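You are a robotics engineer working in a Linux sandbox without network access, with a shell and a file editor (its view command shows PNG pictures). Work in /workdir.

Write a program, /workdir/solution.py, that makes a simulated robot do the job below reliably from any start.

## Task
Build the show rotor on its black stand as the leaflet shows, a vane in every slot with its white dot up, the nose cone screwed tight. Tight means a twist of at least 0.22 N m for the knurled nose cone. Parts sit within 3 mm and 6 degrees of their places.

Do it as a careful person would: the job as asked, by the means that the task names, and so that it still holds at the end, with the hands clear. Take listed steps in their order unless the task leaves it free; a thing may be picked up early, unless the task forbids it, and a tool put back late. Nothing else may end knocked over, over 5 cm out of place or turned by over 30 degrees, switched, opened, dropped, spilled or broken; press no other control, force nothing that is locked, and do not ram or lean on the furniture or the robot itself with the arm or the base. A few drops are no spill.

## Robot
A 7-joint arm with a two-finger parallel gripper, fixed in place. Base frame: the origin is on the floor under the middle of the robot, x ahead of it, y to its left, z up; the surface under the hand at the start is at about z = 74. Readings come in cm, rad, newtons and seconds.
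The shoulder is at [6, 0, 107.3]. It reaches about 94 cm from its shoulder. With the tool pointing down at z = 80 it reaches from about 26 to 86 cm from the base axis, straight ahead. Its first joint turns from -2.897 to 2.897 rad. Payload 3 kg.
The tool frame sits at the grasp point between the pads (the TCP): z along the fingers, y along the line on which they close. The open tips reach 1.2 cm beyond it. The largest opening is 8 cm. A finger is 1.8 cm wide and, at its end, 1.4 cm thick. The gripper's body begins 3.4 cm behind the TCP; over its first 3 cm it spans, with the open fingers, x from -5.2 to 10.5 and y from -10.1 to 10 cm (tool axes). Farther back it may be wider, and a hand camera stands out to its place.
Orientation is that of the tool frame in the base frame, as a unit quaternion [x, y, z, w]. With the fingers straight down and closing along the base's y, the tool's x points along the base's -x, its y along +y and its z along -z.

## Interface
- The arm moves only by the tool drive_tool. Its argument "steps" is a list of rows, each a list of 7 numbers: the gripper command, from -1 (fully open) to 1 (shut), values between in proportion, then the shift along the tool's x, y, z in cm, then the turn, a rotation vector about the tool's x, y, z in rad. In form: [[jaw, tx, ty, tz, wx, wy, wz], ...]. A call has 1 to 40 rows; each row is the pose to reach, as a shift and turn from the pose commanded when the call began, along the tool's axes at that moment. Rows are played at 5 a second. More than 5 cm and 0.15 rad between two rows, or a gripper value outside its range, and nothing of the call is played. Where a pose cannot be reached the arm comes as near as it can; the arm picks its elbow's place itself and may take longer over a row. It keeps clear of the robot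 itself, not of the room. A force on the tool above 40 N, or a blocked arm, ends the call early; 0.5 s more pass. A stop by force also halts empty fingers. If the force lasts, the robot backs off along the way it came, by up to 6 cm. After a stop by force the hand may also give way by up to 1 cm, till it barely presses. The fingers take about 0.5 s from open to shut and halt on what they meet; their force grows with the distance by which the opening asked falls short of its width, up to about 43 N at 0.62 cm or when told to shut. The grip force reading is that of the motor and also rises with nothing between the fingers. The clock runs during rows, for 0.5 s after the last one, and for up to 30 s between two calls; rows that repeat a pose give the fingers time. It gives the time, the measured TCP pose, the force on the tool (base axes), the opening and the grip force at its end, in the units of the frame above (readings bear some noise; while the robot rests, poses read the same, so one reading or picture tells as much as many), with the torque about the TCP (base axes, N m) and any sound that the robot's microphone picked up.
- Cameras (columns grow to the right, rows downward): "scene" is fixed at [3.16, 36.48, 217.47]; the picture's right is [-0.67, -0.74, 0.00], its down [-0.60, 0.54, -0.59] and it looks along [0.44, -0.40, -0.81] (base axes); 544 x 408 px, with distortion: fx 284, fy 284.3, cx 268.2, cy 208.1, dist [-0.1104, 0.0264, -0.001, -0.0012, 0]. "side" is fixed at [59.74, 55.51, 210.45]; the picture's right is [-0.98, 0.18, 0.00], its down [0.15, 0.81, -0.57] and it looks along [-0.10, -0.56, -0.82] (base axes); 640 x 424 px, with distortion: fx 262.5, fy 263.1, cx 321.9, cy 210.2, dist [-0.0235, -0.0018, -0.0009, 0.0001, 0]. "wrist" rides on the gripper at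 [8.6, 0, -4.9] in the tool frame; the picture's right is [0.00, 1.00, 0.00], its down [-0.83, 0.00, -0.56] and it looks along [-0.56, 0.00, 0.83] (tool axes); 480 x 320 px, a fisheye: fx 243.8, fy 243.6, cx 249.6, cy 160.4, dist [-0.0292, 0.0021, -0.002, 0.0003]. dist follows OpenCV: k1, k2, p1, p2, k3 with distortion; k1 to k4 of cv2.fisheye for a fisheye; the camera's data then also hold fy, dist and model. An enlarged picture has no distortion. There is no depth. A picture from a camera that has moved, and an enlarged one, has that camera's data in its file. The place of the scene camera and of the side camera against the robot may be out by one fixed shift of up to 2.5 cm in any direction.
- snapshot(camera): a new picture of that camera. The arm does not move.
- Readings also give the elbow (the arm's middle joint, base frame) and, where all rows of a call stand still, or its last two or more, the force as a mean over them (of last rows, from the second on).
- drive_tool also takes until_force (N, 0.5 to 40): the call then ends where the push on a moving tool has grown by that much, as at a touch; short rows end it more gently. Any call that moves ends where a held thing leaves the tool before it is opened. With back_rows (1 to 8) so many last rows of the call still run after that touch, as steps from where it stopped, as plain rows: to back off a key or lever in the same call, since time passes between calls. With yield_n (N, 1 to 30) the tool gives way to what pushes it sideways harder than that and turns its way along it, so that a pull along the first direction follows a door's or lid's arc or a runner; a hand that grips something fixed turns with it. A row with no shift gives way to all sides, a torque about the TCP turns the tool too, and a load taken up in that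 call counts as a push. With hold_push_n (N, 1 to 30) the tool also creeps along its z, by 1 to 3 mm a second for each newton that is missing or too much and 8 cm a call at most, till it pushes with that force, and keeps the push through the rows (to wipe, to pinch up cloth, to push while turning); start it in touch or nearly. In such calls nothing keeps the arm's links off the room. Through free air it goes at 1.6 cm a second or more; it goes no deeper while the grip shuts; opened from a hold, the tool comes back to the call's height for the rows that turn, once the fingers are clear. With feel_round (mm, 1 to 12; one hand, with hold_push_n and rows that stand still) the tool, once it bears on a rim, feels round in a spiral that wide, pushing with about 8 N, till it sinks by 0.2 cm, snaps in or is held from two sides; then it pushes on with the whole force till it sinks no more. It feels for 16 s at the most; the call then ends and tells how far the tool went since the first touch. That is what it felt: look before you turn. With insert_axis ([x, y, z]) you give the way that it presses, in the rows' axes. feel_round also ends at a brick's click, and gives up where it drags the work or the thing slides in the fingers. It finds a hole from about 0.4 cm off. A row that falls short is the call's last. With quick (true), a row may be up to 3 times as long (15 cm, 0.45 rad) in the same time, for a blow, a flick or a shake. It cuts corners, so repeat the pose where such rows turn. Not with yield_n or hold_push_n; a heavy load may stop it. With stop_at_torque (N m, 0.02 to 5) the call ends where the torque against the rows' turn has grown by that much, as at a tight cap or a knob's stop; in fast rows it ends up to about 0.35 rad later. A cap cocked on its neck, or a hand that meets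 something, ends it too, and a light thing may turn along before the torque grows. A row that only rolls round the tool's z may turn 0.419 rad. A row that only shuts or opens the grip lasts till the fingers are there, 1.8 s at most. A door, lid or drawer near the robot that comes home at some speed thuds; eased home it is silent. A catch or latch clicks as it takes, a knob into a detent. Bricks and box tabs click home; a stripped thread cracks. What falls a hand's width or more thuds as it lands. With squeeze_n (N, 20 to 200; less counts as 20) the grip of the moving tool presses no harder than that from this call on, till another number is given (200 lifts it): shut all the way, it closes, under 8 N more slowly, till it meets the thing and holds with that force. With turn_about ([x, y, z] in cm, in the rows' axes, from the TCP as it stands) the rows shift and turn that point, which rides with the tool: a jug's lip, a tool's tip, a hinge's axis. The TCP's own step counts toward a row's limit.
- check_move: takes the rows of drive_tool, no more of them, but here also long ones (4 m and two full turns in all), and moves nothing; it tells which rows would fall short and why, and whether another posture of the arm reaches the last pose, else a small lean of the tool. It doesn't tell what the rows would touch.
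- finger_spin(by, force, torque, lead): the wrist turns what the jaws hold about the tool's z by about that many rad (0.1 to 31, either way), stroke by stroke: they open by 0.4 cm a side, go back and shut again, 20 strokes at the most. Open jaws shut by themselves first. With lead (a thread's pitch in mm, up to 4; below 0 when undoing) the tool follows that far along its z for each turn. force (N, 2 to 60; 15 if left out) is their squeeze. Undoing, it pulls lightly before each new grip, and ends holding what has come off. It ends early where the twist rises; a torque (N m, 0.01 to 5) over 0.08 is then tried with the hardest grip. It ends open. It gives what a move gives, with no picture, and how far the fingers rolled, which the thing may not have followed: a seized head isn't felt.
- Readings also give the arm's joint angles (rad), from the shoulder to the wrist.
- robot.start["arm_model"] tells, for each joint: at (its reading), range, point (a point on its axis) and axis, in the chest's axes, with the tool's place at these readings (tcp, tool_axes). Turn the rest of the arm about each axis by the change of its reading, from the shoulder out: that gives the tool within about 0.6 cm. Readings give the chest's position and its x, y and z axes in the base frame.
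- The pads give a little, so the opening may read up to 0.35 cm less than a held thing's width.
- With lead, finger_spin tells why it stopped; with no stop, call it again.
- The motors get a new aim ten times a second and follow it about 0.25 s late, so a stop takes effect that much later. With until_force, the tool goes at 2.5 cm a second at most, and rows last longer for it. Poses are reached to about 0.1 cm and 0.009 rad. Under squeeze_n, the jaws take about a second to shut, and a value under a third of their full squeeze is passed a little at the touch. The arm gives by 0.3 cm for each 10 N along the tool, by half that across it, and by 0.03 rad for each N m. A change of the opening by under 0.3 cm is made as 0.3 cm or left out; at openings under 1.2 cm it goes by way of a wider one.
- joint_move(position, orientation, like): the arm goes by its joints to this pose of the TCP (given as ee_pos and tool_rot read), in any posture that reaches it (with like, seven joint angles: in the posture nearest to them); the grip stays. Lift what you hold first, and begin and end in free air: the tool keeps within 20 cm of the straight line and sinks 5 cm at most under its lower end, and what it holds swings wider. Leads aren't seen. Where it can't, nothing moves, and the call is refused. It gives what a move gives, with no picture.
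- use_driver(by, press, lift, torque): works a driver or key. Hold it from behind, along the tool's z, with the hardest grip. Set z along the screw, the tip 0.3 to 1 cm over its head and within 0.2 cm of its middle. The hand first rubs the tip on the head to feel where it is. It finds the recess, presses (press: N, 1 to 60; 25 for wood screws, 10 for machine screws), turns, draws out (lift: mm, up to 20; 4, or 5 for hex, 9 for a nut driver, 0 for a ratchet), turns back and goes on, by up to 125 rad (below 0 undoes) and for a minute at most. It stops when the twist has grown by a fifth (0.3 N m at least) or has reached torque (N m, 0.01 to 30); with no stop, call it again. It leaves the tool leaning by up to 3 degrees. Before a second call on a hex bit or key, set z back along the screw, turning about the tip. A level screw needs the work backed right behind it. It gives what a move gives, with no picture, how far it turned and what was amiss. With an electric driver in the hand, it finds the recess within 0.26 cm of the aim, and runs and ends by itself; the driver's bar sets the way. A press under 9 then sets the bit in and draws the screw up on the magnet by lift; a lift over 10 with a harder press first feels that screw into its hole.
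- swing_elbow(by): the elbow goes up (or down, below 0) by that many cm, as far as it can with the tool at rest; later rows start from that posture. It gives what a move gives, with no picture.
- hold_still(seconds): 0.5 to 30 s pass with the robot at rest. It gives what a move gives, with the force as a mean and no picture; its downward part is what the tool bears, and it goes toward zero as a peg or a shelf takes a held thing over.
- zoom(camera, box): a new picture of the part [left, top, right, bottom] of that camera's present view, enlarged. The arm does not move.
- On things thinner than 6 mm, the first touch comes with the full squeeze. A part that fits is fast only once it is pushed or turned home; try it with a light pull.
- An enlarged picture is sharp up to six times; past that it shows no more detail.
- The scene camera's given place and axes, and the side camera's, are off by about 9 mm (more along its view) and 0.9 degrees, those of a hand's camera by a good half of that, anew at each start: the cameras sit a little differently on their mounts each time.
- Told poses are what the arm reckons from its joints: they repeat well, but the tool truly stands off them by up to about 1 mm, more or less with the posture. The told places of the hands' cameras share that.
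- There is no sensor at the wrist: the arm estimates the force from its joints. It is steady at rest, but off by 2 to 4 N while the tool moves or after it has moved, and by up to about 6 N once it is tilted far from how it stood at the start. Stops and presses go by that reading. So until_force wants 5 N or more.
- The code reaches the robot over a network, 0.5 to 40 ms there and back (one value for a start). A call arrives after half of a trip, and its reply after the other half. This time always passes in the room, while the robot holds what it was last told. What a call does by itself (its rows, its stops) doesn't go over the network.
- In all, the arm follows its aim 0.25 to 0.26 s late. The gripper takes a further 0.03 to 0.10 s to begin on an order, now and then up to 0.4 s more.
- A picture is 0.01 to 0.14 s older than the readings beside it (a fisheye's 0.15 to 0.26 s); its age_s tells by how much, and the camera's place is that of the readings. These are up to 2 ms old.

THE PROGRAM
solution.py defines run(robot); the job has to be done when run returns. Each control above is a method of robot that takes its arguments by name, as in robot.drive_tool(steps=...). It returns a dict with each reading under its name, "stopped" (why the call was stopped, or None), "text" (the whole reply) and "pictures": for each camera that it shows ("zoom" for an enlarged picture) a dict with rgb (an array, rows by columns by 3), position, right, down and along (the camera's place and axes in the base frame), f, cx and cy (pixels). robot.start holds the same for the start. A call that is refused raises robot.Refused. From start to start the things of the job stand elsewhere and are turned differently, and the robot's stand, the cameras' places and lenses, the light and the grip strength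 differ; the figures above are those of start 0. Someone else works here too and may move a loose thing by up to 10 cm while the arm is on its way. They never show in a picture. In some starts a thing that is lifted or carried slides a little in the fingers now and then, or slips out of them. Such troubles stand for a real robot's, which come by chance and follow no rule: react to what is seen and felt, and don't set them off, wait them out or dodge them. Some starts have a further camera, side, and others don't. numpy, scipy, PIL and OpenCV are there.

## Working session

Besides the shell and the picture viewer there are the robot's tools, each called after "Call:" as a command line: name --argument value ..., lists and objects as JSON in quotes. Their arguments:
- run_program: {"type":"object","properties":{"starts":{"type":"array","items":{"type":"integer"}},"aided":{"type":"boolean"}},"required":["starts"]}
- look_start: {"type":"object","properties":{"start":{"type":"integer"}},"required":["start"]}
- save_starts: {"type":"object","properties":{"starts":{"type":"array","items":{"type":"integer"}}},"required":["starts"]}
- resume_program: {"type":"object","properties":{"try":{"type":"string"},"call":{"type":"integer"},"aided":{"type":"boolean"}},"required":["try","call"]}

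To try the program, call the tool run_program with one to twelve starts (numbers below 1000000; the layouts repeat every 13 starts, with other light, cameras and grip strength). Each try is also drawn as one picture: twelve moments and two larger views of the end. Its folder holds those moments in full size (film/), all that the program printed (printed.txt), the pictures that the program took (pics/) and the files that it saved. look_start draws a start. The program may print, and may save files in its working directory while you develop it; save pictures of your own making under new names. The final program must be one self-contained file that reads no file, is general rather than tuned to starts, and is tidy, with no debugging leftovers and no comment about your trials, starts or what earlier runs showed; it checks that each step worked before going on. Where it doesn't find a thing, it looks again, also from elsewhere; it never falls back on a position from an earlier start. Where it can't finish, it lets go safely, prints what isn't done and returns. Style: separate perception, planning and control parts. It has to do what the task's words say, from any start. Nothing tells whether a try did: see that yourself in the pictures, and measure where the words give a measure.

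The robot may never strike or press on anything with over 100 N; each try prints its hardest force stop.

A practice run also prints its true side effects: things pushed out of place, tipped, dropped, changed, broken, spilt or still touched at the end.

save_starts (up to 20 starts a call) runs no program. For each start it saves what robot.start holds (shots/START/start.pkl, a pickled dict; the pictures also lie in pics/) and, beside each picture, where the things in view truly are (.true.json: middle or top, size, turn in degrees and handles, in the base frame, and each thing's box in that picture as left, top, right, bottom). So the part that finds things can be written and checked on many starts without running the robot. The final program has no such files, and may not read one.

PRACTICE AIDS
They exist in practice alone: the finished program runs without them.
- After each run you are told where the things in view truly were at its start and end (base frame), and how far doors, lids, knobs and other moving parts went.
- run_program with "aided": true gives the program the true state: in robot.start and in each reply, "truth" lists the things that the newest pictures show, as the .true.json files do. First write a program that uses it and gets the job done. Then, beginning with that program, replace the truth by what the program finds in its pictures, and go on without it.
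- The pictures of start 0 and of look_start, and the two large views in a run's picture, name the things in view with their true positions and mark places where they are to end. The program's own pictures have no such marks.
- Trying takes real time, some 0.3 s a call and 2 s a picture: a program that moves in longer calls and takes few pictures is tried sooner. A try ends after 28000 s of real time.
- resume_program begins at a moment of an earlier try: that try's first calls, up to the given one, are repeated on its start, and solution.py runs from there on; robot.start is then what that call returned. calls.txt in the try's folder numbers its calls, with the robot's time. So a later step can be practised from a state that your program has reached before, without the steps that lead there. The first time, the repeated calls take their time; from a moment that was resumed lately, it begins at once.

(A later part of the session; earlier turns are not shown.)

View /workdir/v.png

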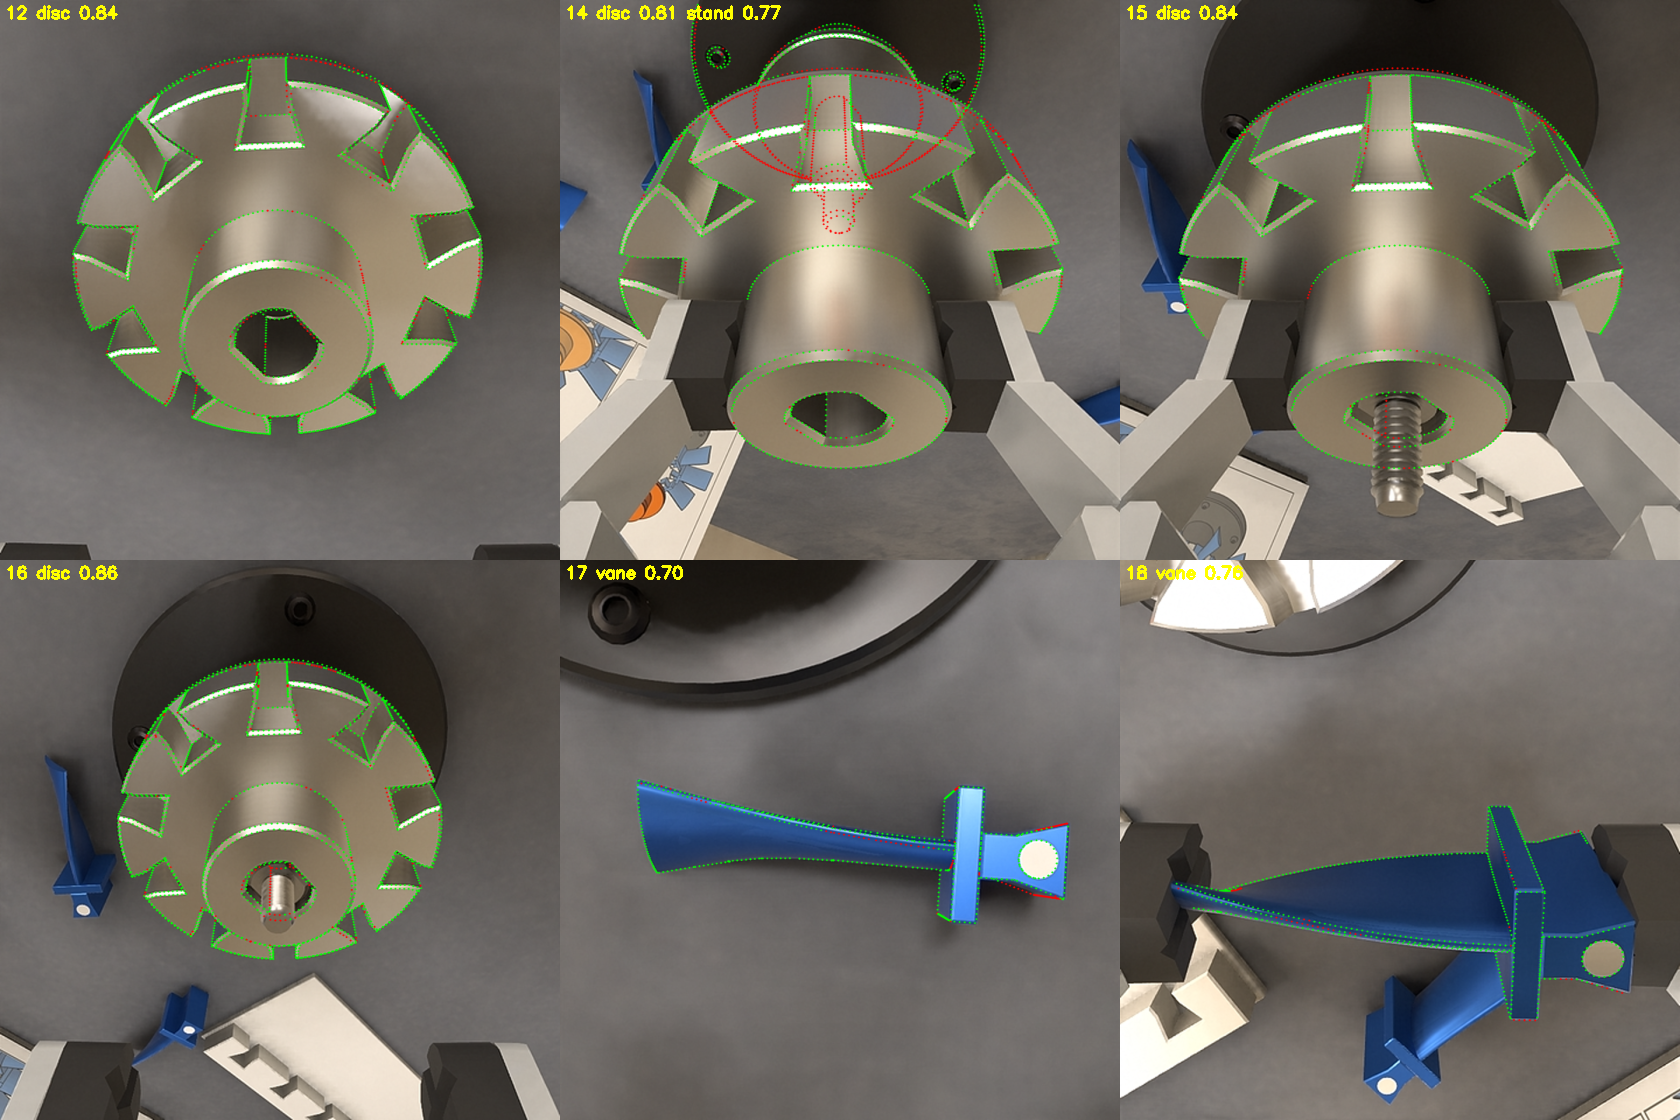

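```bash
cd /workdir && ls && cat build.sh && cat src/p1_geometry.py src/p2_shapes.py
```

```text
build.sh
dev
lib.py
pics
runs
shots
solution.py
src
start0
v.png
v2.png
#!/bin/sh
# build.sh [dev tail ...] : solution.py = src/p*.py + tails ; lib.py = the same without tails
cd /workdir && cat src/p*.py > lib.py && cat lib.py "$@" > solution.py
"""Builds the show rotor: disc onto the stand, ten vanes into the disc, locking plate, nose cone.

Lengths are in cm, angles in rad, poses are 4 x 4 matrices in the base frame. The parts of this file:
geometry, part models, perception (hand camera only), planning, control, and the job itself.
"""
from dataclasses import dataclass
from functools import cache, cached_property

import cv2
import numpy as np
from scipy import fft, ndimage
from scipy.optimize import least_squares
from scipy.spatial import cKDTree
from scipy.spatial.transform import Rotation

# ======================================================================================================
# Geometry
# ======================================================================================================

X, Y, Z = np.eye(3)


def unit(v):
    v = np.asarray(v, float)
    return v / np.maximum(np.linalg.norm(v, axis=-1, keepdims=True), 1e-12)


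def rotation(vector):
    return Rotation.from_rotvec(vector).as_matrix()


def pose(turn=np.eye(3), place=(0, 0, 0)):
    turn, place = np.asarray(turn, float), np.asarray(place, float)
    result = np.zeros(np.broadcast_shapes(turn.shape[:-2], place.shape[:-1]) + (4, 4))
    result[..., :3, :3], result[..., :3, 3], result[..., 3, 3] = turn, place, 1
    return result


def shift(vector):
    return pose(place=vector)


def spin(axis, angle):
    return pose(rotation(np.multiply.outer(angle, axis)))


def inverse(transform):
    return np.linalg.inv(transform)


def moved(transform, points):
    """Points (n, 3) under one transform, or under each of a batch."""
    return np.asarray(points, float) @ np.swapaxes(transform[..., :3, :3], -1, -2).copy() + transform[..., None, :3, 3]


def point_of(transform, point):
    return moved(transform, [point])[..., 0, :]


def from_twist(twist):
    return pose(rotation(twist[3:]), twist[:3])


def difference(goal, now):
    """Shift and rotation vector, along the base axes, that take one pose to another."""
    turn = Rotation.from_matrix(goal[..., :3, :3] @ np.swapaxes(now[..., :3, :3], -1, -2)).as_rotvec()
    return np.concatenate([goal[..., :3, 3] - now[..., :3, 3], turn], axis=-1)


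def nudged(transform, twist):
    """The pose shifted, and turned about its own origin, along the base axes."""
    return pose(rotation(twist[..., 3:]) @ transform[:3, :3], transform[:3, 3] + twist[..., :3])


def apart(a, b):
    """Distance and angle between two poses."""
    gap = difference(a, b)
    return np.linalg.norm(gap[..., :3], axis=-1), np.linalg.norm(gap[..., 3:], axis=-1)


def between(a, b, fractions):
    return nudged(a, np.outer(fractions, difference(b, a)))


def heading(vector):
    return np.arctan2(vector[..., 1], vector[..., 0])


def level(angle):
    """The horizontal unit vector at this heading."""
    return np.stack([np.cos(angle), np.sin(angle), np.zeros_like(angle)], axis=-1)


def upright(place, yaw=0.0):
    return shift(place) @ spin(Z, yaw)


def lean_of(transform):
    """Angle between a pose's z axis and the vertical."""
    return np.arccos(np.clip(transform[..., 2, 2], -1, 1))


def fingers_down(yaw, pitch=0.0):
    """Tool pose at the origin with the hand camera on the side `yaw`; a positive pitch raises the camera."""
    return spin(Z, yaw) @ spin(X, np.pi) @ spin(Y, pitch)


def spread(*axes):
    """All combinations of the given values, one flat array for each."""
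    return [a.ravel() for a in np.meshgrid(*axes, indexing="ij")]


# ======================================================================================================
# Shapes of the parts and of the hand
# ======================================================================================================


def ring(outline, z):
    return np.column_stack([outline, np.full(len(outline), z)])


def arc(radius, start, end, count):
    return radius * level(np.linspace(start, end, count))[:, :2]


def circle(radius, count=48):
    return arc(radius, 0, 2 * np.pi, count + 1)[:-1]


def mirrored(half):
    """A counter-clockwise outline from its half at positive y, given in the order of x."""
    half = np.array(half, float)
    return np.vstack([half * [1, -1], half[::-1]])


def inset(outline, distance):
    inward = unit(np.roll(outline, -1, 0) - outline)[:, ::-1] * [-1, 1]
    before = np.roll(inward, 1, 0)
    return outline + distance * (inward + before) / (1 + np.sum(inward * before, axis=1, keepdims=True))


def double_d(radius, flat):
    """A circle with two flats along x."""
    end = arc(radius, -np.arcsin(flat / radius), np.arcsin(flat / radius), 16)
    return np.vstack([end, -end])


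def lathe(profile, count=48, centre=(0, 0)):
    return [ring(circle(radius, count) + centre, z) for radius, z in profile]


def prism(outline, bottom, top):
    return [ring(outline, bottom), ring(outline, top)]


def block(low, high):
    corners = [(low[0], low[1]), (high[0], low[1]), (high[0], high[1]), (low[0], high[1])]
    return prism(corners, low[2], high[2])


class Shape:
    """A solid made of lofts. A loft is a stack of counter-clockwise rings with equally many corners."""

    def __init__(self, *lofts, grain=0.25):
        pieces = zip(*(self._mesh(np.array(loft)) for loft in lofts))
        self.edges, self.sides, self.triangles, self.normals, self.signs = map(np.concatenate, pieces)
        corners = self.edges[:, 0]
        self.middle = (corners.min(axis=0) + corners.max(axis=0)) / 2
        self.radius = np.linalg.norm(corners - self.middle, axis=1).max()
        self.cloud = self.surface(grain)

    @staticmethod
    def _mesh(rings):
        """Edges with the normals of their two sides; triangles with normal and sign (-1 cuts a cap out)."""
        ahead = np.roll(rings, -1, axis=1)
        a, b, c, d = rings[:-1], ahead[:-1], ahead[1:], rings[1:]
        walls = unit(np.cross(c - a, d - b))
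        centres = np.broadcast_to(rings[[0, -1]].mean(axis=1, keepdims=True), (2, *rings.shape[1:]))
        fans = np.cross(rings[[0, -1]] - centres, ahead[[0, -1]] - centres)
        facing = np.broadcast_to(unit(fans.sum(axis=1, keepdims=True)), fans.shape)
        caps = facing * np.array([-1, 1])[:, None, None]
        layers = np.concatenate([caps[:1], walls, caps[1:]])

        def rows(*groups):
            return np.concatenate([np.stack(group, axis=2).reshape(-1, len(group), 3) for group in groups])

        return (rows((a, d), (rings, ahead)), rows((walls, np.roll(walls, 1, axis=1)), (layers[:-1], layers[1:])),
                rows((a, b, c), (a, c, d), (centres, rings[[0, -1]], ahead[[0, -1]])),
                np.concatenate([walls, walls, caps]).reshape(-1, 3),
                np.r_[np.ones(2 * walls[..., 0].size), np.sign(np.sum(fans * facing, axis=2)).ravel()])

    @cache
    def surface(self, grain):
        """Points all over the surface, about `grain` apart."""
        a, b, c = self.triangles.transpose(1, 0, 2)
        counts = (np.linalg.norm(np.cross(b - a, c - a), axis=1) * 2 / grain ** 2).astype(int) + 1
        mix = np.random.default_rng(0).dirichlet([0.7] * 3, counts.sum())
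        points = np.vstack([self.edges[:, 0], np.einsum("nk,nkj->nj", mix, np.repeat(self.triangles, counts, 0))])
        return points[np.unique(np.round(points / grain), axis=0, return_index=True)[1]]

    def hides(self, points, eye):
        """Which of the points lie behind this solid; points and eye are in its own frame."""
        rays, axis = unit(points - eye), self.middle - eye
        near = np.linalg.norm(np.cross(rays, axis), axis=1) < self.radius
        front = np.sum((eye - self.triangles[:, 0]) * self.normals, axis=1) > 0
        corners = self.triangles[front] - eye
        planes = np.cross(np.roll(corners, 1, axis=1), np.roll(corners, 2, axis=1))
        volume = np.sum(corners[:, 0] * planes[:, 0], axis=1)
        planes = (planes * np.sign(volume)[:, None, None]).astype(np.float32)
        u, v, w = rays[near].astype(np.float32) @ planes.transpose(1, 2, 0)
        ray, triangle = np.nonzero((u > 0) & (v > 0) & (w > 0))
        depth = np.abs(volume[triangle]) / (u[ray, triangle] + v[ray, triangle] + w[ray, triangle])
        before = depth < np.linalg.norm(points[near] - eye, axis=1)[ray] - 0.03
        hidden = np.zeros(len(points), bool)
        hidden[near] = np.bincount(ray, self.signs[front][triangle] * before, near.sum()) > 0.5
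        return hidden

    def outline(self, eye, gap):
        """Points, `gap` apart, on the contours and creases that the eye sees, and the edges' directions."""
        seen = np.sum((eye - self.edges.mean(axis=1))[:, None] * self.sides, axis=2) > 0
        crease = np.sum(self.sides[:, 0] * self.sides[:, 1], axis=1) < 0.8
        edges = self.edges[(seen[:, 0] != seen[:, 1]) | (seen.any(axis=1) & crease)]
        spans = edges[:, 1] - edges[:, 0]
        lengths = np.linalg.norm(spans, axis=1)
        ends = np.cumsum(lengths)
        marks = np.arange(gap / 2, ends[-1], gap)
        index = np.searchsorted(ends, marks)
        directions = spans[index] / lengths[index, None]
        points = edges[index, 1] - directions * (ends[index] - marks)[:, None]
        visible = ~self.hides(points, eye)
        return points[visible], directions[visible]


SLOTS = 10
FLANGE_TOP, SHAFT_TOP, STUD_TOP = 5.0, 9.13, 10.53
SLOT_RADIUS, SLOT_FLOOR, DISC_TOP, HUB_TOP = 3.293, 0.3, 2.1, 4.3
VANE_LENGTH, VANE_HEIGHT, DOT = 6.41, 2.4, np.array([0.405, 0, 2.4])
PLATE_TOP = 2.05


def stand_shape():
    """Origin on the table; the shaft's flats run along x."""
    body = lathe([(6.2, 0), (6.2, 0.85), (6.05, 1), (2, 1), (2, 4.45), (3, 4.45), (3, 4.93), (2.93, FLANGE_TOP)], 64)
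    shaft = prism(double_d(0.8, 0.65), FLANGE_TOP, SHAFT_TOP - 0.13) + [ring(double_d(0.67, 0.52), SHAFT_TOP)]
    stud = lathe([(0.398, SHAFT_TOP), (0.398, STUD_TOP - 0.1), (0.3, STUD_TOP)], 20)
    screws = [lathe([(0.475, 1), (0.32, 1.2), (0.18, 1.2)], 16, at) for at in arc(5.04, np.pi / 4, 7 * np.pi / 4, 4)]
    return Shape(body, shaft, stud, *screws)


def disc_shape():
    """Origin at the bottom; the bore's flats run along x, where a slot is too."""
    pitch, neck = 2 * np.pi / SLOTS, np.arcsin(0.372 / 4.5)
    tooth = np.vstack([[(4.086, -0.372), (SLOT_RADIUS, -0.588), (SLOT_RADIUS, 0.588), (4.086, 0.372)],
                       arc(4.5, neck, pitch - neck, 5)])
    rim = moved(spin(Z, pitch * np.arange(SLOTS)), ring(tooth, 0)).reshape(-1, 3)[:, :2]
    body = prism(rim, SLOT_FLOOR, DISC_TOP - 0.08) + [ring(inset(rim, 0.08), DISC_TOP)]
    hub = moved(spin(Z, -np.pi * 15 / 32), np.vstack(lathe([(1.9, DISC_TOP), (1.9, 4.2), (1.8, HUB_TOP)], 32)))
    bore = [ring(double_d(0.923, 0.777), HUB_TOP)] + prism(double_d(0.823, 0.677), HUB_TOP - 0.1, DISC_TOP + 0.01)
    return Shape(lathe([(4.5, 0), (4.5, SLOT_FLOOR)], 60), body, [*hub.reshape(3, 32, 3), *bore])


def vane_shape():
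    """Origin at the bottom of the root's inner face; x runs along the blade and the dot is on top."""
    root = prism(mirrored([(0, 0.552), (0.718, 0.322), (1.239, 0.322)]), 0, VANE_HEIGHT)
    platform = block((1.239, -0.983, 0), (1.605, 0.983, VANE_HEIGHT))
    chord = np.array([0.003, 0.03, 0.09, 0.18, 0.3, 0.45, 0.6, 0.75, 0.9, 1])[::-1]
    profile = 1.4845 * np.sqrt(chord) + np.polyval([-0.5075, 1.4215, -1.758, -0.63, 0], chord)
    blade = []
    for s in np.linspace(0, 1, 9):
        half, camber = (0.397 - 0.127 * s) * profile + 0.005, 0.62 * chord * (1 - chord) - 0.099
        section = np.column_stack([np.zeros(20), np.r_[camber + half, (camber - half)[::-1]],
                                   2.29 * (0.5 - np.r_[chord, chord[::-1]])])
        twist = -0.014 + 0.671 * s - 0.552 * s * (1 - s)
        blade.append(moved(shift((1.605 + (VANE_LENGTH - 1.605) * s, 0, 1.19)) @ spin(X, twist), section))
    dot = lathe([(0.281, VANE_HEIGHT), (0.281, VANE_HEIGHT + 0.005)], 16, DOT[:2])
    return Shape(root, platform, blade, dot, grain=0.15)


STAND, DISC, VANE = stand_shape(), disc_shape(), vane_shape()
PLATE = Shape(lathe([(4.4, 0), (4.4, 0.34), (4.37, 0.37), (2.4, 0.37), (2.4, 2.01), (2.36, PLATE_TOP),
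                     (0.5, PLATE_TOP), (0.465, 2.02), (0.465, 1.63)], 64))
CONE = Shape(lathe([(2, 0), (2, 1.4), (1.9, 2.1), (1.6, 2.9), (1.1, 3.6), (0.5, 4.05), (0.05, 4.2)], 40))
HOLDER = Shape(block((-3.87, -9.2, 0), (3.87, 9.2, 0.38)), block((1.7, -9, 0.38), (3.8, 9, 1.36)), grain=0.35)
LEAFLET = Shape([block((0, -21, 0), (19.4, 21, 0))[0], block((13.1, -21, 26.6), (13.3, 21, 0))[0]], grain=0.8)

# The hand as boxes (low corner, high corner) in the tool frame. The finger is the one at positive y,
# measured from its pad; the gripper's body, a box beside it, camera, bracket and wrist follow.
FINGER_BOXES = np.array([[(-0.9, 0, -0.7), (0.9, 1.45, 1.2)],
                         [(-1.0, 0, -1.6), (1.0, 2.0, -0.7)],
                         [(-1.1, 0, -3.5), (1.1, 2.7, -1.6)]])
BODY_BOXES = np.array([[(-2.1, -10.1, -11), (2.1, 10.1, -3.4)],
                       [(-5.2, -1.6, -9), (-2, 1.6, -4.4)],
                       [(7.7, -1.4, -9), (11.3, 1.4, -4.8)],
                       [(2, -1.4, -11), (8.5, 1.4, -6.8)],
                       [(-4.6, -9.2, -16), (4.6, 4.6, -11)],
                       [(-6, -6, -30), (6, 6, -16)]])


def hand_boxes(width):
    finger = FINGER_BOXES + Y * width / 2
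    return np.concatenate([finger, -finger[:, ::-1] * [1, 1, 0] + finger * Z, BODY_BOXES])
```

```bash
cd /workdir && cat src/p3_vision.py src/p4_finding.py
```

```text
# ======================================================================================================
# Perception: pictures of the hand camera, and fitting shapes to them
# ======================================================================================================

LENS_AXES = np.array([(0, 1, 0), (-0.8267, 0, -0.5627), (-0.5627, 0, 0.8267)]).T


class Lens:
    """The hand camera: its fisheye, and its pose on the tool, which the calibration corrects."""

    def __init__(self, picture):
        self.mount = pose(LENS_AXES, (8.6, 0, -4.87))
        self.focal, self.bend = picture["f"], picture["dist"][0]
        self.centre = np.array([picture["cx"], picture["cy"]])
        self.size = np.array(picture["rgb"].shape[1::-1])
        self.cast = np.ones(3, np.float32)

    def balance(self, views):
        """Takes the colour cast from pictures that mostly show the grey table."""
        grey = np.median(np.concatenate([view.rgb[::4, ::4] for view in views]), axis=(0, 1))
        self.cast = (grey / grey.mean()).astype(np.float32)

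    def box(self, tool, target, radius):
        """The part of the fisheye picture that shows a ball in the room."""
        x, y, z = seen = point_of(inverse(tool @ self.mount), target)
        angle = np.arctan2(np.hypot(x, y), z)
        half = np.clip(self.focal * np.arctan(radius / np.linalg.norm(seen)), 34, 125)
        middle = self.centre + self.focal * angle * (1 + self.bend * angle ** 2) * unit((x, y))
        middle = np.clip(middle, half, self.size - half)
        return np.r_[middle - half, middle + half].astype(int).tolist()


class View:
    """An enlarged picture, with the hand as it stood."""

    def __init__(self, picture, lens, place, width):
        axes = Rotation.from_matrix(np.column_stack([picture[k] for k in ("right", "down", "along")]) @ LENS_AXES.T)
        self.tool, self.lens, self.width = pose(axes.as_matrix(), place), lens, width
        self.rgb, self.focal = picture["rgb"], picture["f"]
        self.centre = np.array([picture["cx"], picture["cy"]])
        self.size = np.array(self.rgb.shape[1::-1])
        self._blurred, self._trends = {}, {}
        grain = np.median(np.linalg.norm(np.diff(self.blurred(1), axis=1), axis=2))
        self.faint = max(2.0, 2.5 * grain)

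    @property
    def camera(self):
        return self.tool @ self.lens.mount

    @property
    def eye(self):
        return self.camera[:3, 3]

    def blurred(self, steps):
        if steps not in self._blurred:
            self._blurred[steps] = cv2.GaussianBlur(self.rgb.astype(np.float32), (0, 0), 0.7 * steps)
        return self._blurred[steps]

    def trend(self, blur):
        """The doubled normals of the picture's edges, smeared over `blur` pixels."""
        blur = int(np.clip(blur, 1, 20))
        if blur not in self._trends:
            dy, dx = np.gradient(self.blurred(1 + blur // 4), axis=(0, 1))
            self._trends[blur] = cv2.GaussianBlur(doubled_normals(dx, dy, 2 * self.faint), (0, 0), blur)
        return self._trends[blur]

    def project(self, points):
        camera = self.camera
        seen = (points - camera[:3, 3]) @ camera[:3, :3]
        return self.centre + self.focal * seen[..., :2] / np.maximum(seen[..., 2:], 0.1)

    def project_many(self, poses, points):
        """The pixels of a shape's points at each of many poses."""
        rows = (inverse(self.camera) @ poses)[:, :3].transpose(1, 0, 2).reshape(-1, 4).astype(np.float32)
        x, y, z = (rows @ np.vstack([points.T, np.ones(len(points))]).astype(np.float32)).reshape(3, len(poses), -1)
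        scale = self.focal / np.maximum(z, 0.1)
        return np.stack([x * scale + float(self.centre[0]), y * scale + float(self.centre[1])], axis=2)

    def pixel_size(self, point):
        return max((point - self.eye) @ self.camera[:3, 2], 1.0) / self.focal

    @cached_property
    def hand_depth(self):
        """For every fourth pixel, how far ahead of the camera the fingers or the gripper's body are."""
        pixels = np.stack(np.meshgrid(*(np.arange(2, size, 4) for size in self.size)), axis=2)
        rays = np.dstack([(pixels - self.centre) / self.focal, np.ones(pixels.shape[:2])]) @ self.lens.mount[:3, :3].T
        depth = np.full(pixels.shape[:2], np.inf)
        for box in hand_boxes(self.width)[:2 * len(FINGER_BOXES) + 1]:
            steps = (box - self.lens.mount[:3, 3])[:, None, None] / (rays + 1e-9)
            enter, leave = steps.min(axis=0).max(axis=2), steps.max(axis=0).min(axis=2)
            depth = np.where((0 < enter) & (enter < leave), np.minimum(depth, enter), depth)
        return ndimage.minimum_filter(depth, 3)

    def shows(self, points):
        """Which points are in the picture and not behind the hand."""
        pixels, depth = self.project(points), (points - self.eye) @ self.camera[:3, 2]
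        cells = (np.clip(pixels, 0, self.size - 4) / 4).astype(int)
        inside = np.all((pixels > 3) & (pixels < self.size - 4), axis=-1)
        return inside & (depth > 0.5) & (depth < self.hand_depth[cells[..., 1], cells[..., 0]])

    def nearest_edges(self, pixels, normals, spread_px):
        """How far along each normal the most likely edge lies, and how much it counts (0 to 1)."""
        stride = max(1, int(spread_px / 3))
        reach = int(2.5 * spread_px / stride) + 3
        offsets = np.arange(-reach, reach + 1.0) * stride
        lines = pixels[:, None] + offsets[:, None] * normals[:, None]
        beside = normals[:, None, ::-1] * [1.5 * stride, -1.5 * stride]
        profile = sum(sample(self.blurred(stride), lines + k * beside) for k in (-1, 0, 1)) / 3
        slope = np.linalg.norm(profile[:, 2:] - profile[:, :-2], axis=2) / 2
        left, peak, right, offsets = slope[:, :-2], slope[:, 1:-1], slope[:, 2:], offsets[2:-2]
        between_pixels = 0.5 * stride * (left - right) / np.minimum(left - 2 * peak + right, -1e-6)
        offsets = offsets + np.clip(between_pixels, -stride, stride)
        weight = ((peak >= left) & (peak > right)) * peak ** 2 / (peak ** 2 + self.faint ** 2)
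        weight = weight * np.exp(-0.5 * (offsets / spread_px) ** 2)
        best = np.arange(len(pixels)), weight.argmax(axis=1)
        return offsets[best], weight[best]


def sample(image, pixels):
    pixels = pixels.astype(np.float32)
    return cv2.remap(image, pixels[..., 0], pixels[..., 1], cv2.INTER_LINEAR, borderMode=cv2.BORDER_REPLICATE)


def doubled_normals(dx, dy, faint):
    """Colour gradients as vectors of twice their angle, 1 long at edges much stronger than `faint`."""
    doubled = np.stack([np.sum(dx * dx - dy * dy, axis=2), np.sum(2 * dx * dy, axis=2)], axis=2)
    return doubled / (np.sum(dx * dx + dy * dy, axis=2, keepdims=True) + faint ** 2)


def unscreened(view, points, others):
    """Which points the view shows, with neither the hand nor one of the other things before them."""
    shown = view.shows(points)
    for other in others:
        back = inverse(other.pose)
        shown[shown] = ~other.shape.hides(moved(back, points[shown]), point_of(back, view.eye))
    return shown


def seen_edges(shape, supposed, view, gap, others):
    """Points (in the shape's frame) on the edges that the view shows, and their normals in the picture."""
    points, directions = shape.outline(point_of(inverse(supposed), view.eye), gap)
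    shown = unscreened(view, moved(supposed, points), others)
    points, ahead = points[shown], (points + 0.01 * directions)[shown]
    along = view.project(moved(supposed, ahead)) - view.project(moved(supposed, points))
    return points, unit(along)[:, ::-1] * [1, -1]


class Sighting:
    """The edges of a shape at a supposed pose, paired with the edges of one picture."""

    def __init__(self, shape, supposed, view, slack, others):
        pixel = view.pixel_size(point_of(supposed, shape.middle))
        spread_px = float(np.clip(slack / pixel, 1.2, 30))
        self.view = view
        self.points, self.normals = seen_edges(shape, supposed, view, pixel * max(4, spread_px), others)
        self.pixels = view.project(moved(supposed, self.points))
        self.offsets = self.weights = np.zeros(0)
        if len(self.points):
            self.offsets, self.weights = view.nearest_edges(self.pixels, self.normals, spread_px)
        self.scale = np.sqrt(self.weights) / (2 * spread_px)

    def misses(self, supposed):
        moves = self.view.project(moved(supposed, self.points)) - self.pixels
        return self.scale * (np.sum(moves * self.normals, axis=1) - self.offsets)


COARSE, FINE = (0.25, 0.2, 0.15, 0.12), (0.1, 0.07, 0.05, 0.035, 0.025, 0.015, 0.015)


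def adjust(shape, views, place, freedom, slacks, others=()):
    """Finds the parameters x, about `freedom` large, for which the poses `place(x)`, one a view, suit the
    pictures best. Also tells the support: the share of the shape's edges that the pictures bear out."""
    freedom = np.asarray(freedom, float)
    x = np.zeros(len(freedom))
    for slack in slacks:
        sightings = [Sighting(shape, at, view, slack, others) for at, view in zip(place(x * freedom), views)]

        def misses(y):
            return np.concatenate([y] + [s.misses(at) for s, at in zip(sightings, place(y * freedom))])

        now = misses(x)
        jacobian = np.column_stack([misses(x + 1e-3 * e) - now for e in np.eye(len(x))]) / 1e-3
        x = x - np.linalg.solve(jacobian.T @ jacobian, jacobian.T @ now)
    weights = np.concatenate([s.weights for s in sightings])
    return x * freedom, weights.sum() / (len(weights) + 10)


def fit(shape, views, guess, freedom, slacks, others=()):
    """The pose near `guess` that suits the pictures, and its support. `freedom` is how far it may shift and
    turn, about its middle, along the base axes."""
    centred, back = guess @ shift(shape.middle), shift(-shape.middle)
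    x, support = adjust(shape, views, lambda x: [nudged(centred, x) @ back] * len(views), freedom, slacks, others)
    return nudged(centred, x) @ back, support


def scan(shape, views, guess, reach, turn=0.0, others=()):
    """The best of the poses within `reach` along the table and `turn` about the vertical from the guess."""
    step = reach / 6
    along, turns = np.linspace(-reach, reach, 13), int(turn * shape.radius / step / 1.5)
    x, y, yaw = spread(along, along, np.arange(-turns, turns + 1) * turn / max(turns, 1))
    twists = np.column_stack([x, y, np.zeros((len(x), 3)), yaw])
    poses = nudged(guess @ shift(shape.middle), twists) @ shift(-shape.middle)
    score = -1e-3 * np.sum(twists ** 2, axis=1)
    for view in views:
        points, normals = seen_edges(shape, guess, view, shape.radius / 9, others)
        if len(points):
            trend = view.trend(0.6 * step / view.pixel_size(point_of(guess, shape.middle)))
            doubled = level(2 * heading(normals))[:, :2].astype(np.float32).ravel()
            score += sample(trend, view.project_many(poses, points)).reshape(len(poses), -1) @ doubled
    return poses[score.argmax()]


def calibrate(lens, views, stand):
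    """Corrects the camera's pose on the tool from views of the stand; gives the stand's pose and support."""
    freedom = np.array([0.5] * 3 + [0.02] * 3 + [1, 1, 0.3, 0.003, 0.003, 0.1])

    def apparent(x):
        return cameras @ inverse(cameras @ from_twist(x[:6])) @ nudged(stand, x[6:])

    def misses(x):
        gaps = difference(apparent(x) @ shift(3 * Z), singly @ shift(3 * Z))
        return np.r_[x / freedom, (gaps / [0.05, 0.05, 0.05, 0.005, 0.005, 0.01]).ravel()]

    cameras = np.array([view.camera for view in views])
    singly = np.array([fit(STAND, [view], scan(STAND, [view], stand, 2), [1, 1, 1, 0.03, 0.03, 0.1], COARSE + FINE)[0]
                       for view in views])
    x = least_squares(misses, np.zeros(12), loss="soft_l1").x
    for slacks in (FINE, FINE[2:], None):
        lens.mount, stand = lens.mount @ from_twist(x[:6]), nudged(stand, x[6:])
        cameras = np.array([view.camera for view in views])
        if slacks:
            x, support = adjust(STAND, views, apparent, freedom, slacks)
    return stand, support


# ======================================================================================================
# Perception: finding the things on the table
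# ======================================================================================================


@dataclass(eq=False)
class Thing:
    shape: Shape
    pose: np.ndarray

    @property
    def middle(self):
        return point_of(self.pose, self.shape.middle)

    @property
    def cloud(self):
        return moved(self.pose, self.shape.cloud)


def resting(shape, poses, height):
    """The poses raised or lowered until the shape's lowest point is at this height."""
    lowest = moved(poses, shape.edges[:, 0])[..., 2].min(axis=-1)
    return shift(np.multiply.outer(height - lowest, Z)) @ poses


def blueness(view):
    """+1 where the picture has a vane's blue, -1 where it clearly has not."""
    red, _, blue = np.moveaxis(view.blurred(1) / view.lens.cast, 2, 0)
    return np.clip(((blue - red) / (blue + red + 12) - 0.17) / 0.08, -1, 1)


def paleness(view):
    """+1 where the picture is much lighter than the table, -1 where it is not."""
    light = view.blurred(1).max(axis=2)
    return np.clip((light / np.percentile(light, 40) - 1.4) / 0.2, -1, 1)


def dot_evidence(view, vane, others=()):
    """+1 if the view shows the white dot where a vane at this pose has it, -1 if it shows none there, else 0."""
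    spots = moved(vane, DOT + ring(np.vstack([circle(0.12, 4), [(0.45, 0), (0.6, 0), (-0.33, 0.3), (-0.33, -0.3)]]), 0))
    if unit(view.eye - spots[0]) @ vane[:3, 2] < 0.25 or not unscreened(view, spots, others).all():
        return 0
    dot, around = np.median(sample(view.blurred(1), view.project(spots)[None])[0, :, 0].reshape(2, 4), axis=1)
    return 1 if dot > 1.1 * around + 12 else -int(around < 200)


class Ground:
    """A level square of cells round a point, onto which pictures are laid."""

    def __init__(self, centre, reach, cell):
        self.centre, self.cell, self.half = np.asarray(centre, float), cell, int(reach / cell)
        steps = np.arange(-self.half, self.half + 1) * cell
        self.points = self.centre + np.stack(np.meshgrid(steps, steps, [0], indexing="ij"), axis=-1)[:, :, 0]

    def shadows(self, clouds, eye):
        """For each cloud, the cells in front of which the eye sees it."""
        x, y, z = np.moveaxis(clouds - eye.astype(np.float32), 2, 0)
        start = ((eye - self.centre) / self.cell).tolist()
        stretch = -start[2] / np.minimum(z, -0.1)
        i, j = (np.clip(ray * stretch + (begin + self.half + 1.5), 0, 2 * self.half + 2).astype(int)
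                for ray, begin in zip((x, y), start))
        masks = np.zeros((len(clouds), 2 * self.half + 3, 2 * self.half + 3), np.uint8)
        masks[np.arange(len(clouds))[:, None], i, j] = 1
        return masks[:, 1:-1, 1:-1]

    def outline_of(self, thing, eye):
        """The cells that a thing covers, with a little to spare."""
        mask = self.shadows(thing.cloud[None], eye)[0]
        size = int((2.5 if thing.shape is LEAFLET else 0.5) / self.cell) | 1
        mask = cv2.morphologyEx(mask, cv2.MORPH_CLOSE, np.ones((size + 2, size + 2)))
        return cv2.dilate(mask, np.ones((3, 3))) > 0

    def lay(self, view, image):
        """The picture's values at the cells, and which cells it shows."""
        return sample(image, view.project(self.points)), view.shows(self.points)

    def evidence(self, views, colour, others):
        """One map of a colour for each view; 0 where the view shows nothing, or one of the other things."""
        maps = []
        for view in views:
            values, shown = self.lay(view, colour(view))
            for other in others:
                shown &= ~self.outline_of(other, view.eye)
            maps.append((values * shown).astype(np.float32))
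        return np.array(maps)

    def peaks(self, values, apart_by, count):
        """The places of the highest values, and those values."""
        tops = np.argwhere((values == ndimage.maximum_filter(values, int(2 * apart_by / self.cell) + 1)) & (values > 0))
        tops = tops[np.argsort(-values[tuple(tops.T)])[:count]]
        return self.points[tuple(tops.T)], values[tuple(tops.T)]


def slide(shape, poses, views, colour, others, centre, reach, cell):
    """Slides each pose, which stands at the centre, to where its silhouette covers most of a colour and
    leaves least round it. Gives the poses, best first, and the best one's balance (1 if it is all that colour)."""
    stencil = Ground(centre, 1.5 * shape.radius, cell)
    ground = Ground(centre, 1.5 * shape.radius + reach, cell)
    views = [view for view in views if view.shows(ground.points[::4, ::4]).any()]
    if not views:
        return poses, 0.0
    clouds, maps = moved(poses, shape.surface(0.7 * cell)).astype(np.float32), ground.evidence(views, colour, others)
    spectrum, masks, padded = 0, [], [fft.next_fast_len(len(maps[0]), True)] * 2
    for view, evidence in zip(views, maps):
        masks.append(np.array([cv2.morphologyEx(mask, cv2.MORPH_CLOSE, np.ones((3, 3)))
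                               for mask in stencil.shadows(clouds, view.eye)], np.float32))
        stencils = 1.5 * masks[-1] - 0.5 * np.array([cv2.dilate(mask, np.ones((5, 5))) for mask in masks[-1]])
        spectrum += fft.rfft2(evidence, padded) * fft.rfft2(stencils, padded).conj()
    steps = 2 * (ground.half - stencil.half) + 1
    scores = fft.irfft2(spectrum, padded)[:, :steps, :steps]
    flat = scores.reshape(len(poses), -1)
    corners = np.column_stack(np.unravel_index(flat.argmax(axis=1), scores.shape[1:]))
    order = np.argsort(-flat.max(axis=1))
    (i, j), size = corners[order[0]], 2 * stencil.half + 1
    covered = maps[:, i:i + size, j:j + size] * np.array([mask[order[0]] for mask in masks])
    slid = shift(ring((corners - ground.half + stencil.half) * cell, 0)) @ poses
    return slid[order], covered.sum() / (np.abs(covered).sum() + 2 / cell ** 2)


def ring_votes(rings, views, centre, reach, others):
    """Likely places, on the centre's level, of a thing with these level rings (radius, height)."""
    votes = 0
    for radius, height in rings:
        ground = Ground(centre + height * Z, reach, 0.3)
        offsets = Ground(np.zeros(3), radius + 1, 0.3).points
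        band = np.exp(-0.5 * ((np.linalg.norm(offsets, axis=2) - radius) / 0.25) ** 2)
        kernels = level(2 * heading(offsets)) * (band / band.sum())[..., None]
        trend = 0
        for view in views:
            colours, shown = ground.lay(view, view.blurred(1))
            for other in others:
                shown &= ~ground.outline_of(other, view.eye)
            trend += doubled_normals(*np.gradient(colours, axis=(0, 1)), 8) * shown[..., None]
        votes += sum(cv2.filter2D(trend[..., k], -1, kernels[..., k]) for k in (0, 1))
    return ground.peaks(votes, 2, 5)[0] - height * Z


RINGS = {STAND: [(6.15, 0.9), (3, FLANGE_TOP)], DISC: [(4.5, DISC_TOP), (1.85, HUB_TOP)],
         PLATE: [(4.3, 0.2), (2.37, PLATE_TOP)], CONE: [(1.95, 0.5), (1.9, 1.7)]}
ON_TABLE = (0.5, 0.5, 0.05, 0.003, 0.003, 0.2)
NEARLY_LEVEL = (0.5, 0.5, 0.1, 0.01, 0.01, 0.2)
IN_HAND = (0.2, 0.2, 0.2, 0.05, 0.05, 0.05)
ANYHOW = (0.5, 0.5, 0.5, 0.2, 0.2, 0.2)
SURE = {DISC: 0.5, VANE: 0.35, PLATE: 0.45, CONE: 0.35}
TURNED_OVER = shift(VANE_HEIGHT * Z) @ spin(X, np.pi)


class Scene:
    """What is known to be on the table. `rotor` holds the stand and the parts that are mounted on it."""

    def __init__(self):
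        self.table = 74.0
        self.rotor, self.loose, self.furniture = [], [], []

    @property
    def stand(self):
        return self.rotor[0]

    @property
    def things(self):
        return self.rotor + self.loose + self.furniture

    def besides(self, thing):
        return [other for other in self.things if other is not thing]

    def on_table(self, point):
        return np.array([point[0], point[1], self.table])

    def screens(self, thing=None):
        """The things whose place in a picture says nothing about a vane's colour."""
        return [other for other in self.besides(thing) if other.shape not in (HOLDER, STAND)]

    def find_round(self, shape, views, centre, reach):
        """The best place for a round thing near the centre, and its support."""
        others, best = [other for other in self.things if other.shape is not HOLDER], (None, 0)
        for place in ring_votes(RINGS[shape], views, self.on_table(centre), reach, others):
            near = [view for view in views if view.shows(place[None])[0]]
            if near:
                guess = scan(shape, near, upright(place), 1.2, np.pi / SLOTS * (shape is DISC))
                found = fit(shape, near, guess, ON_TABLE, COARSE, others)
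                best = max(best, found, key=lambda result: result[1])
        return Thing(shape, best[0]), best[1]

    def find_pale(self, shape, views, yaws, cell):
        """The best place for a holder or the leaflet in the work area, and its balance of colour."""
        found, reach = upright(self.on_table(self.stand.middle)), 42
        for turns in (yaws, np.radians(np.arange(-9, 10, 3))):
            poses, balance = slide(shape, found @ spin(Z, turns), views, paleness, self.furniture, found[:3, 3], reach, cell)
            found, reach = poses[0], 6
        turns = [found, found @ spin(Z, np.pi)] if shape is HOLDER else [found]
        fits = [fit(shape, views, turn, ON_TABLE, (0.6, 0.4) + COARSE, self.furniture) for turn in turns]
        return Thing(shape, max(fits, key=lambda result: result[1])[0]), balance

    def match_vane(self, views, place, rolls, cell, known=None):
        """Poses of a vane near the place, best first, and the balance of colour."""
        centre = self.on_table(place) + 1.1 * Z
        yaws, rolls = spread(np.radians(np.arange(0, 360, 12)), np.radians(rolls))
        poses = resting(VANE, shift(centre) @ spin(Z, yaws) @ spin(X, rolls) @ shift(-VANE.middle), self.table)
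        return slide(VANE, poses, views, blueness, self.screens(known), centre, 3, cell)

    def find_vanes(self, views, centre, reach, count):
        """Adds the likeliest vanes near the centre to the loose things."""
        ground = Ground(self.on_table(centre) + 1.1 * Z, reach, 0.4)
        maps = ground.evidence(views, blueness, self.screens())
        seen, misses = np.maximum(np.sum(maps != 0, axis=0), 2), 0
        while count and misses < 4:
            places, strength = ground.peaks(ndimage.gaussian_filter(np.maximum(maps, 0).sum(axis=0) / seen, 3), 3, 1)
            if not len(places) or strength[0] < 0.08:
                break
            poses, balance = self.match_vane(views, places[0], (0, 90, -90), 0.25)
            vane = Thing(VANE, poses[0])
            maps *= ~np.array([ground.outline_of(vane, view.eye) for view in views])
            maps *= np.linalg.norm(ground.points - places[0], axis=2) > 1
            if balance > 0.2:
                self.loose.append(vane)
                count -= 1
            else:
                misses += 1

    def find_furniture(self, views):
        self.furniture = []
        away = heading(self.stand.middle - np.mean([view.eye for view in views], axis=0))
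        searches = [(LEAFLET, away + np.radians(np.arange(-100, 101, 10)), 1.0)]
        for shape, yaws, cell in searches + 2 * [(HOLDER, np.radians(np.arange(0, 180, 10)), 0.5)]:
            thing, balance = self.find_pale(shape, views, yaws, cell)
            if balance > 0.1:
                self.furniture.append(thing)

    def find_parts(self, views, wanted):
        """Looks afresh for the loose parts; `wanted` lists their shapes."""
        self.loose = []
        self.find_vanes(views, self.stand.middle, 55, wanted.count(VANE))
        for shape in (PLATE, DISC, CONE):
            if shape in wanted:
                thing, support = self.find_round(shape, views, self.stand.middle, 55)
                if support > 0.3:
                    self.loose.append(thing)

    def near(self, thing, reach):
        """The other things that may stand before this one in a picture from close by."""
        return [other for other in self.besides(thing) if other.shape not in (HOLDER, LEAFLET)
                and np.linalg.norm(other.middle - thing.middle) < reach + other.shape.radius]

    def inspect(self, thing, view):
        """Measures a loose thing in a close view; tells whether it is about where it was thought to be."""
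        shape, others = thing.shape, self.near(thing, 8)

        def tried(guess, reach, turn):
            found, support = fit(shape, [view], scan(shape, [view], guess, reach, turn, others),
                                 ANYHOW if shape is VANE else NEARLY_LEVEL, COARSE + FINE, others)
            return found, support + (0.15 * (dot_evidence(view, found, others) - 1) if shape is VANE else 0)

        found, support = tried(thing.pose, 1.2, {VANE: 0.2, DISC: np.pi / SLOTS}.get(shape, 0))
        if shape is VANE and support < 0.62:
            poses, balance = self.match_vane([view], thing.middle, np.arange(-75, 91, 15), 0.15, thing)
            guesses = [turned for guess in distinct(poses, 3) for turned in (guess, guess @ TURNED_OVER)]
            results = [tried(guess, 0.4, 0.1) for guess in guesses if balance > 0.3]
            found, support = max(results + [(found, support)], key=lambda result: result[1])
        elif shape is DISC:
            turns = [fit(DISC, [view], found @ spin(Z, 2 * np.pi * k / SLOTS), NEARLY_LEVEL, FINE[-2:], others)
                     for k in range(SLOTS // 2)]
            found, support = max(turns, key=lambda result: result[1])
        if support > SURE[shape]:
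            thing.pose = found
        return support > SURE[shape]


def distinct(poses, count):
    """The first few poses that are turned clearly apart."""
    chosen = []
    while len(poses) and len(chosen) < count:
        chosen.append(poses[0])
        poses = poses[apart(poses, poses[0])[1] > 0.4]
    return chosen


def measure_held(shape, view, guesses, others):
    """The pose of the part in the fingers, or None if the view bears out none of the guesses."""
    found, support = fit(shape, [view], guesses[0], IN_HAND, COARSE[2:] + FINE, others)
    if support < 0.65:
        results = [fit(shape, [view], scan(shape, [view], guess, 0.8, 0.25 * (shape is not CONE), others), ANYHOW,
                       COARSE + FINE, others) for guess in guesses]
        found, support = max(results + [(found, support)], key=lambda result: result[1])
    return found if support > SURE[shape] else None
```

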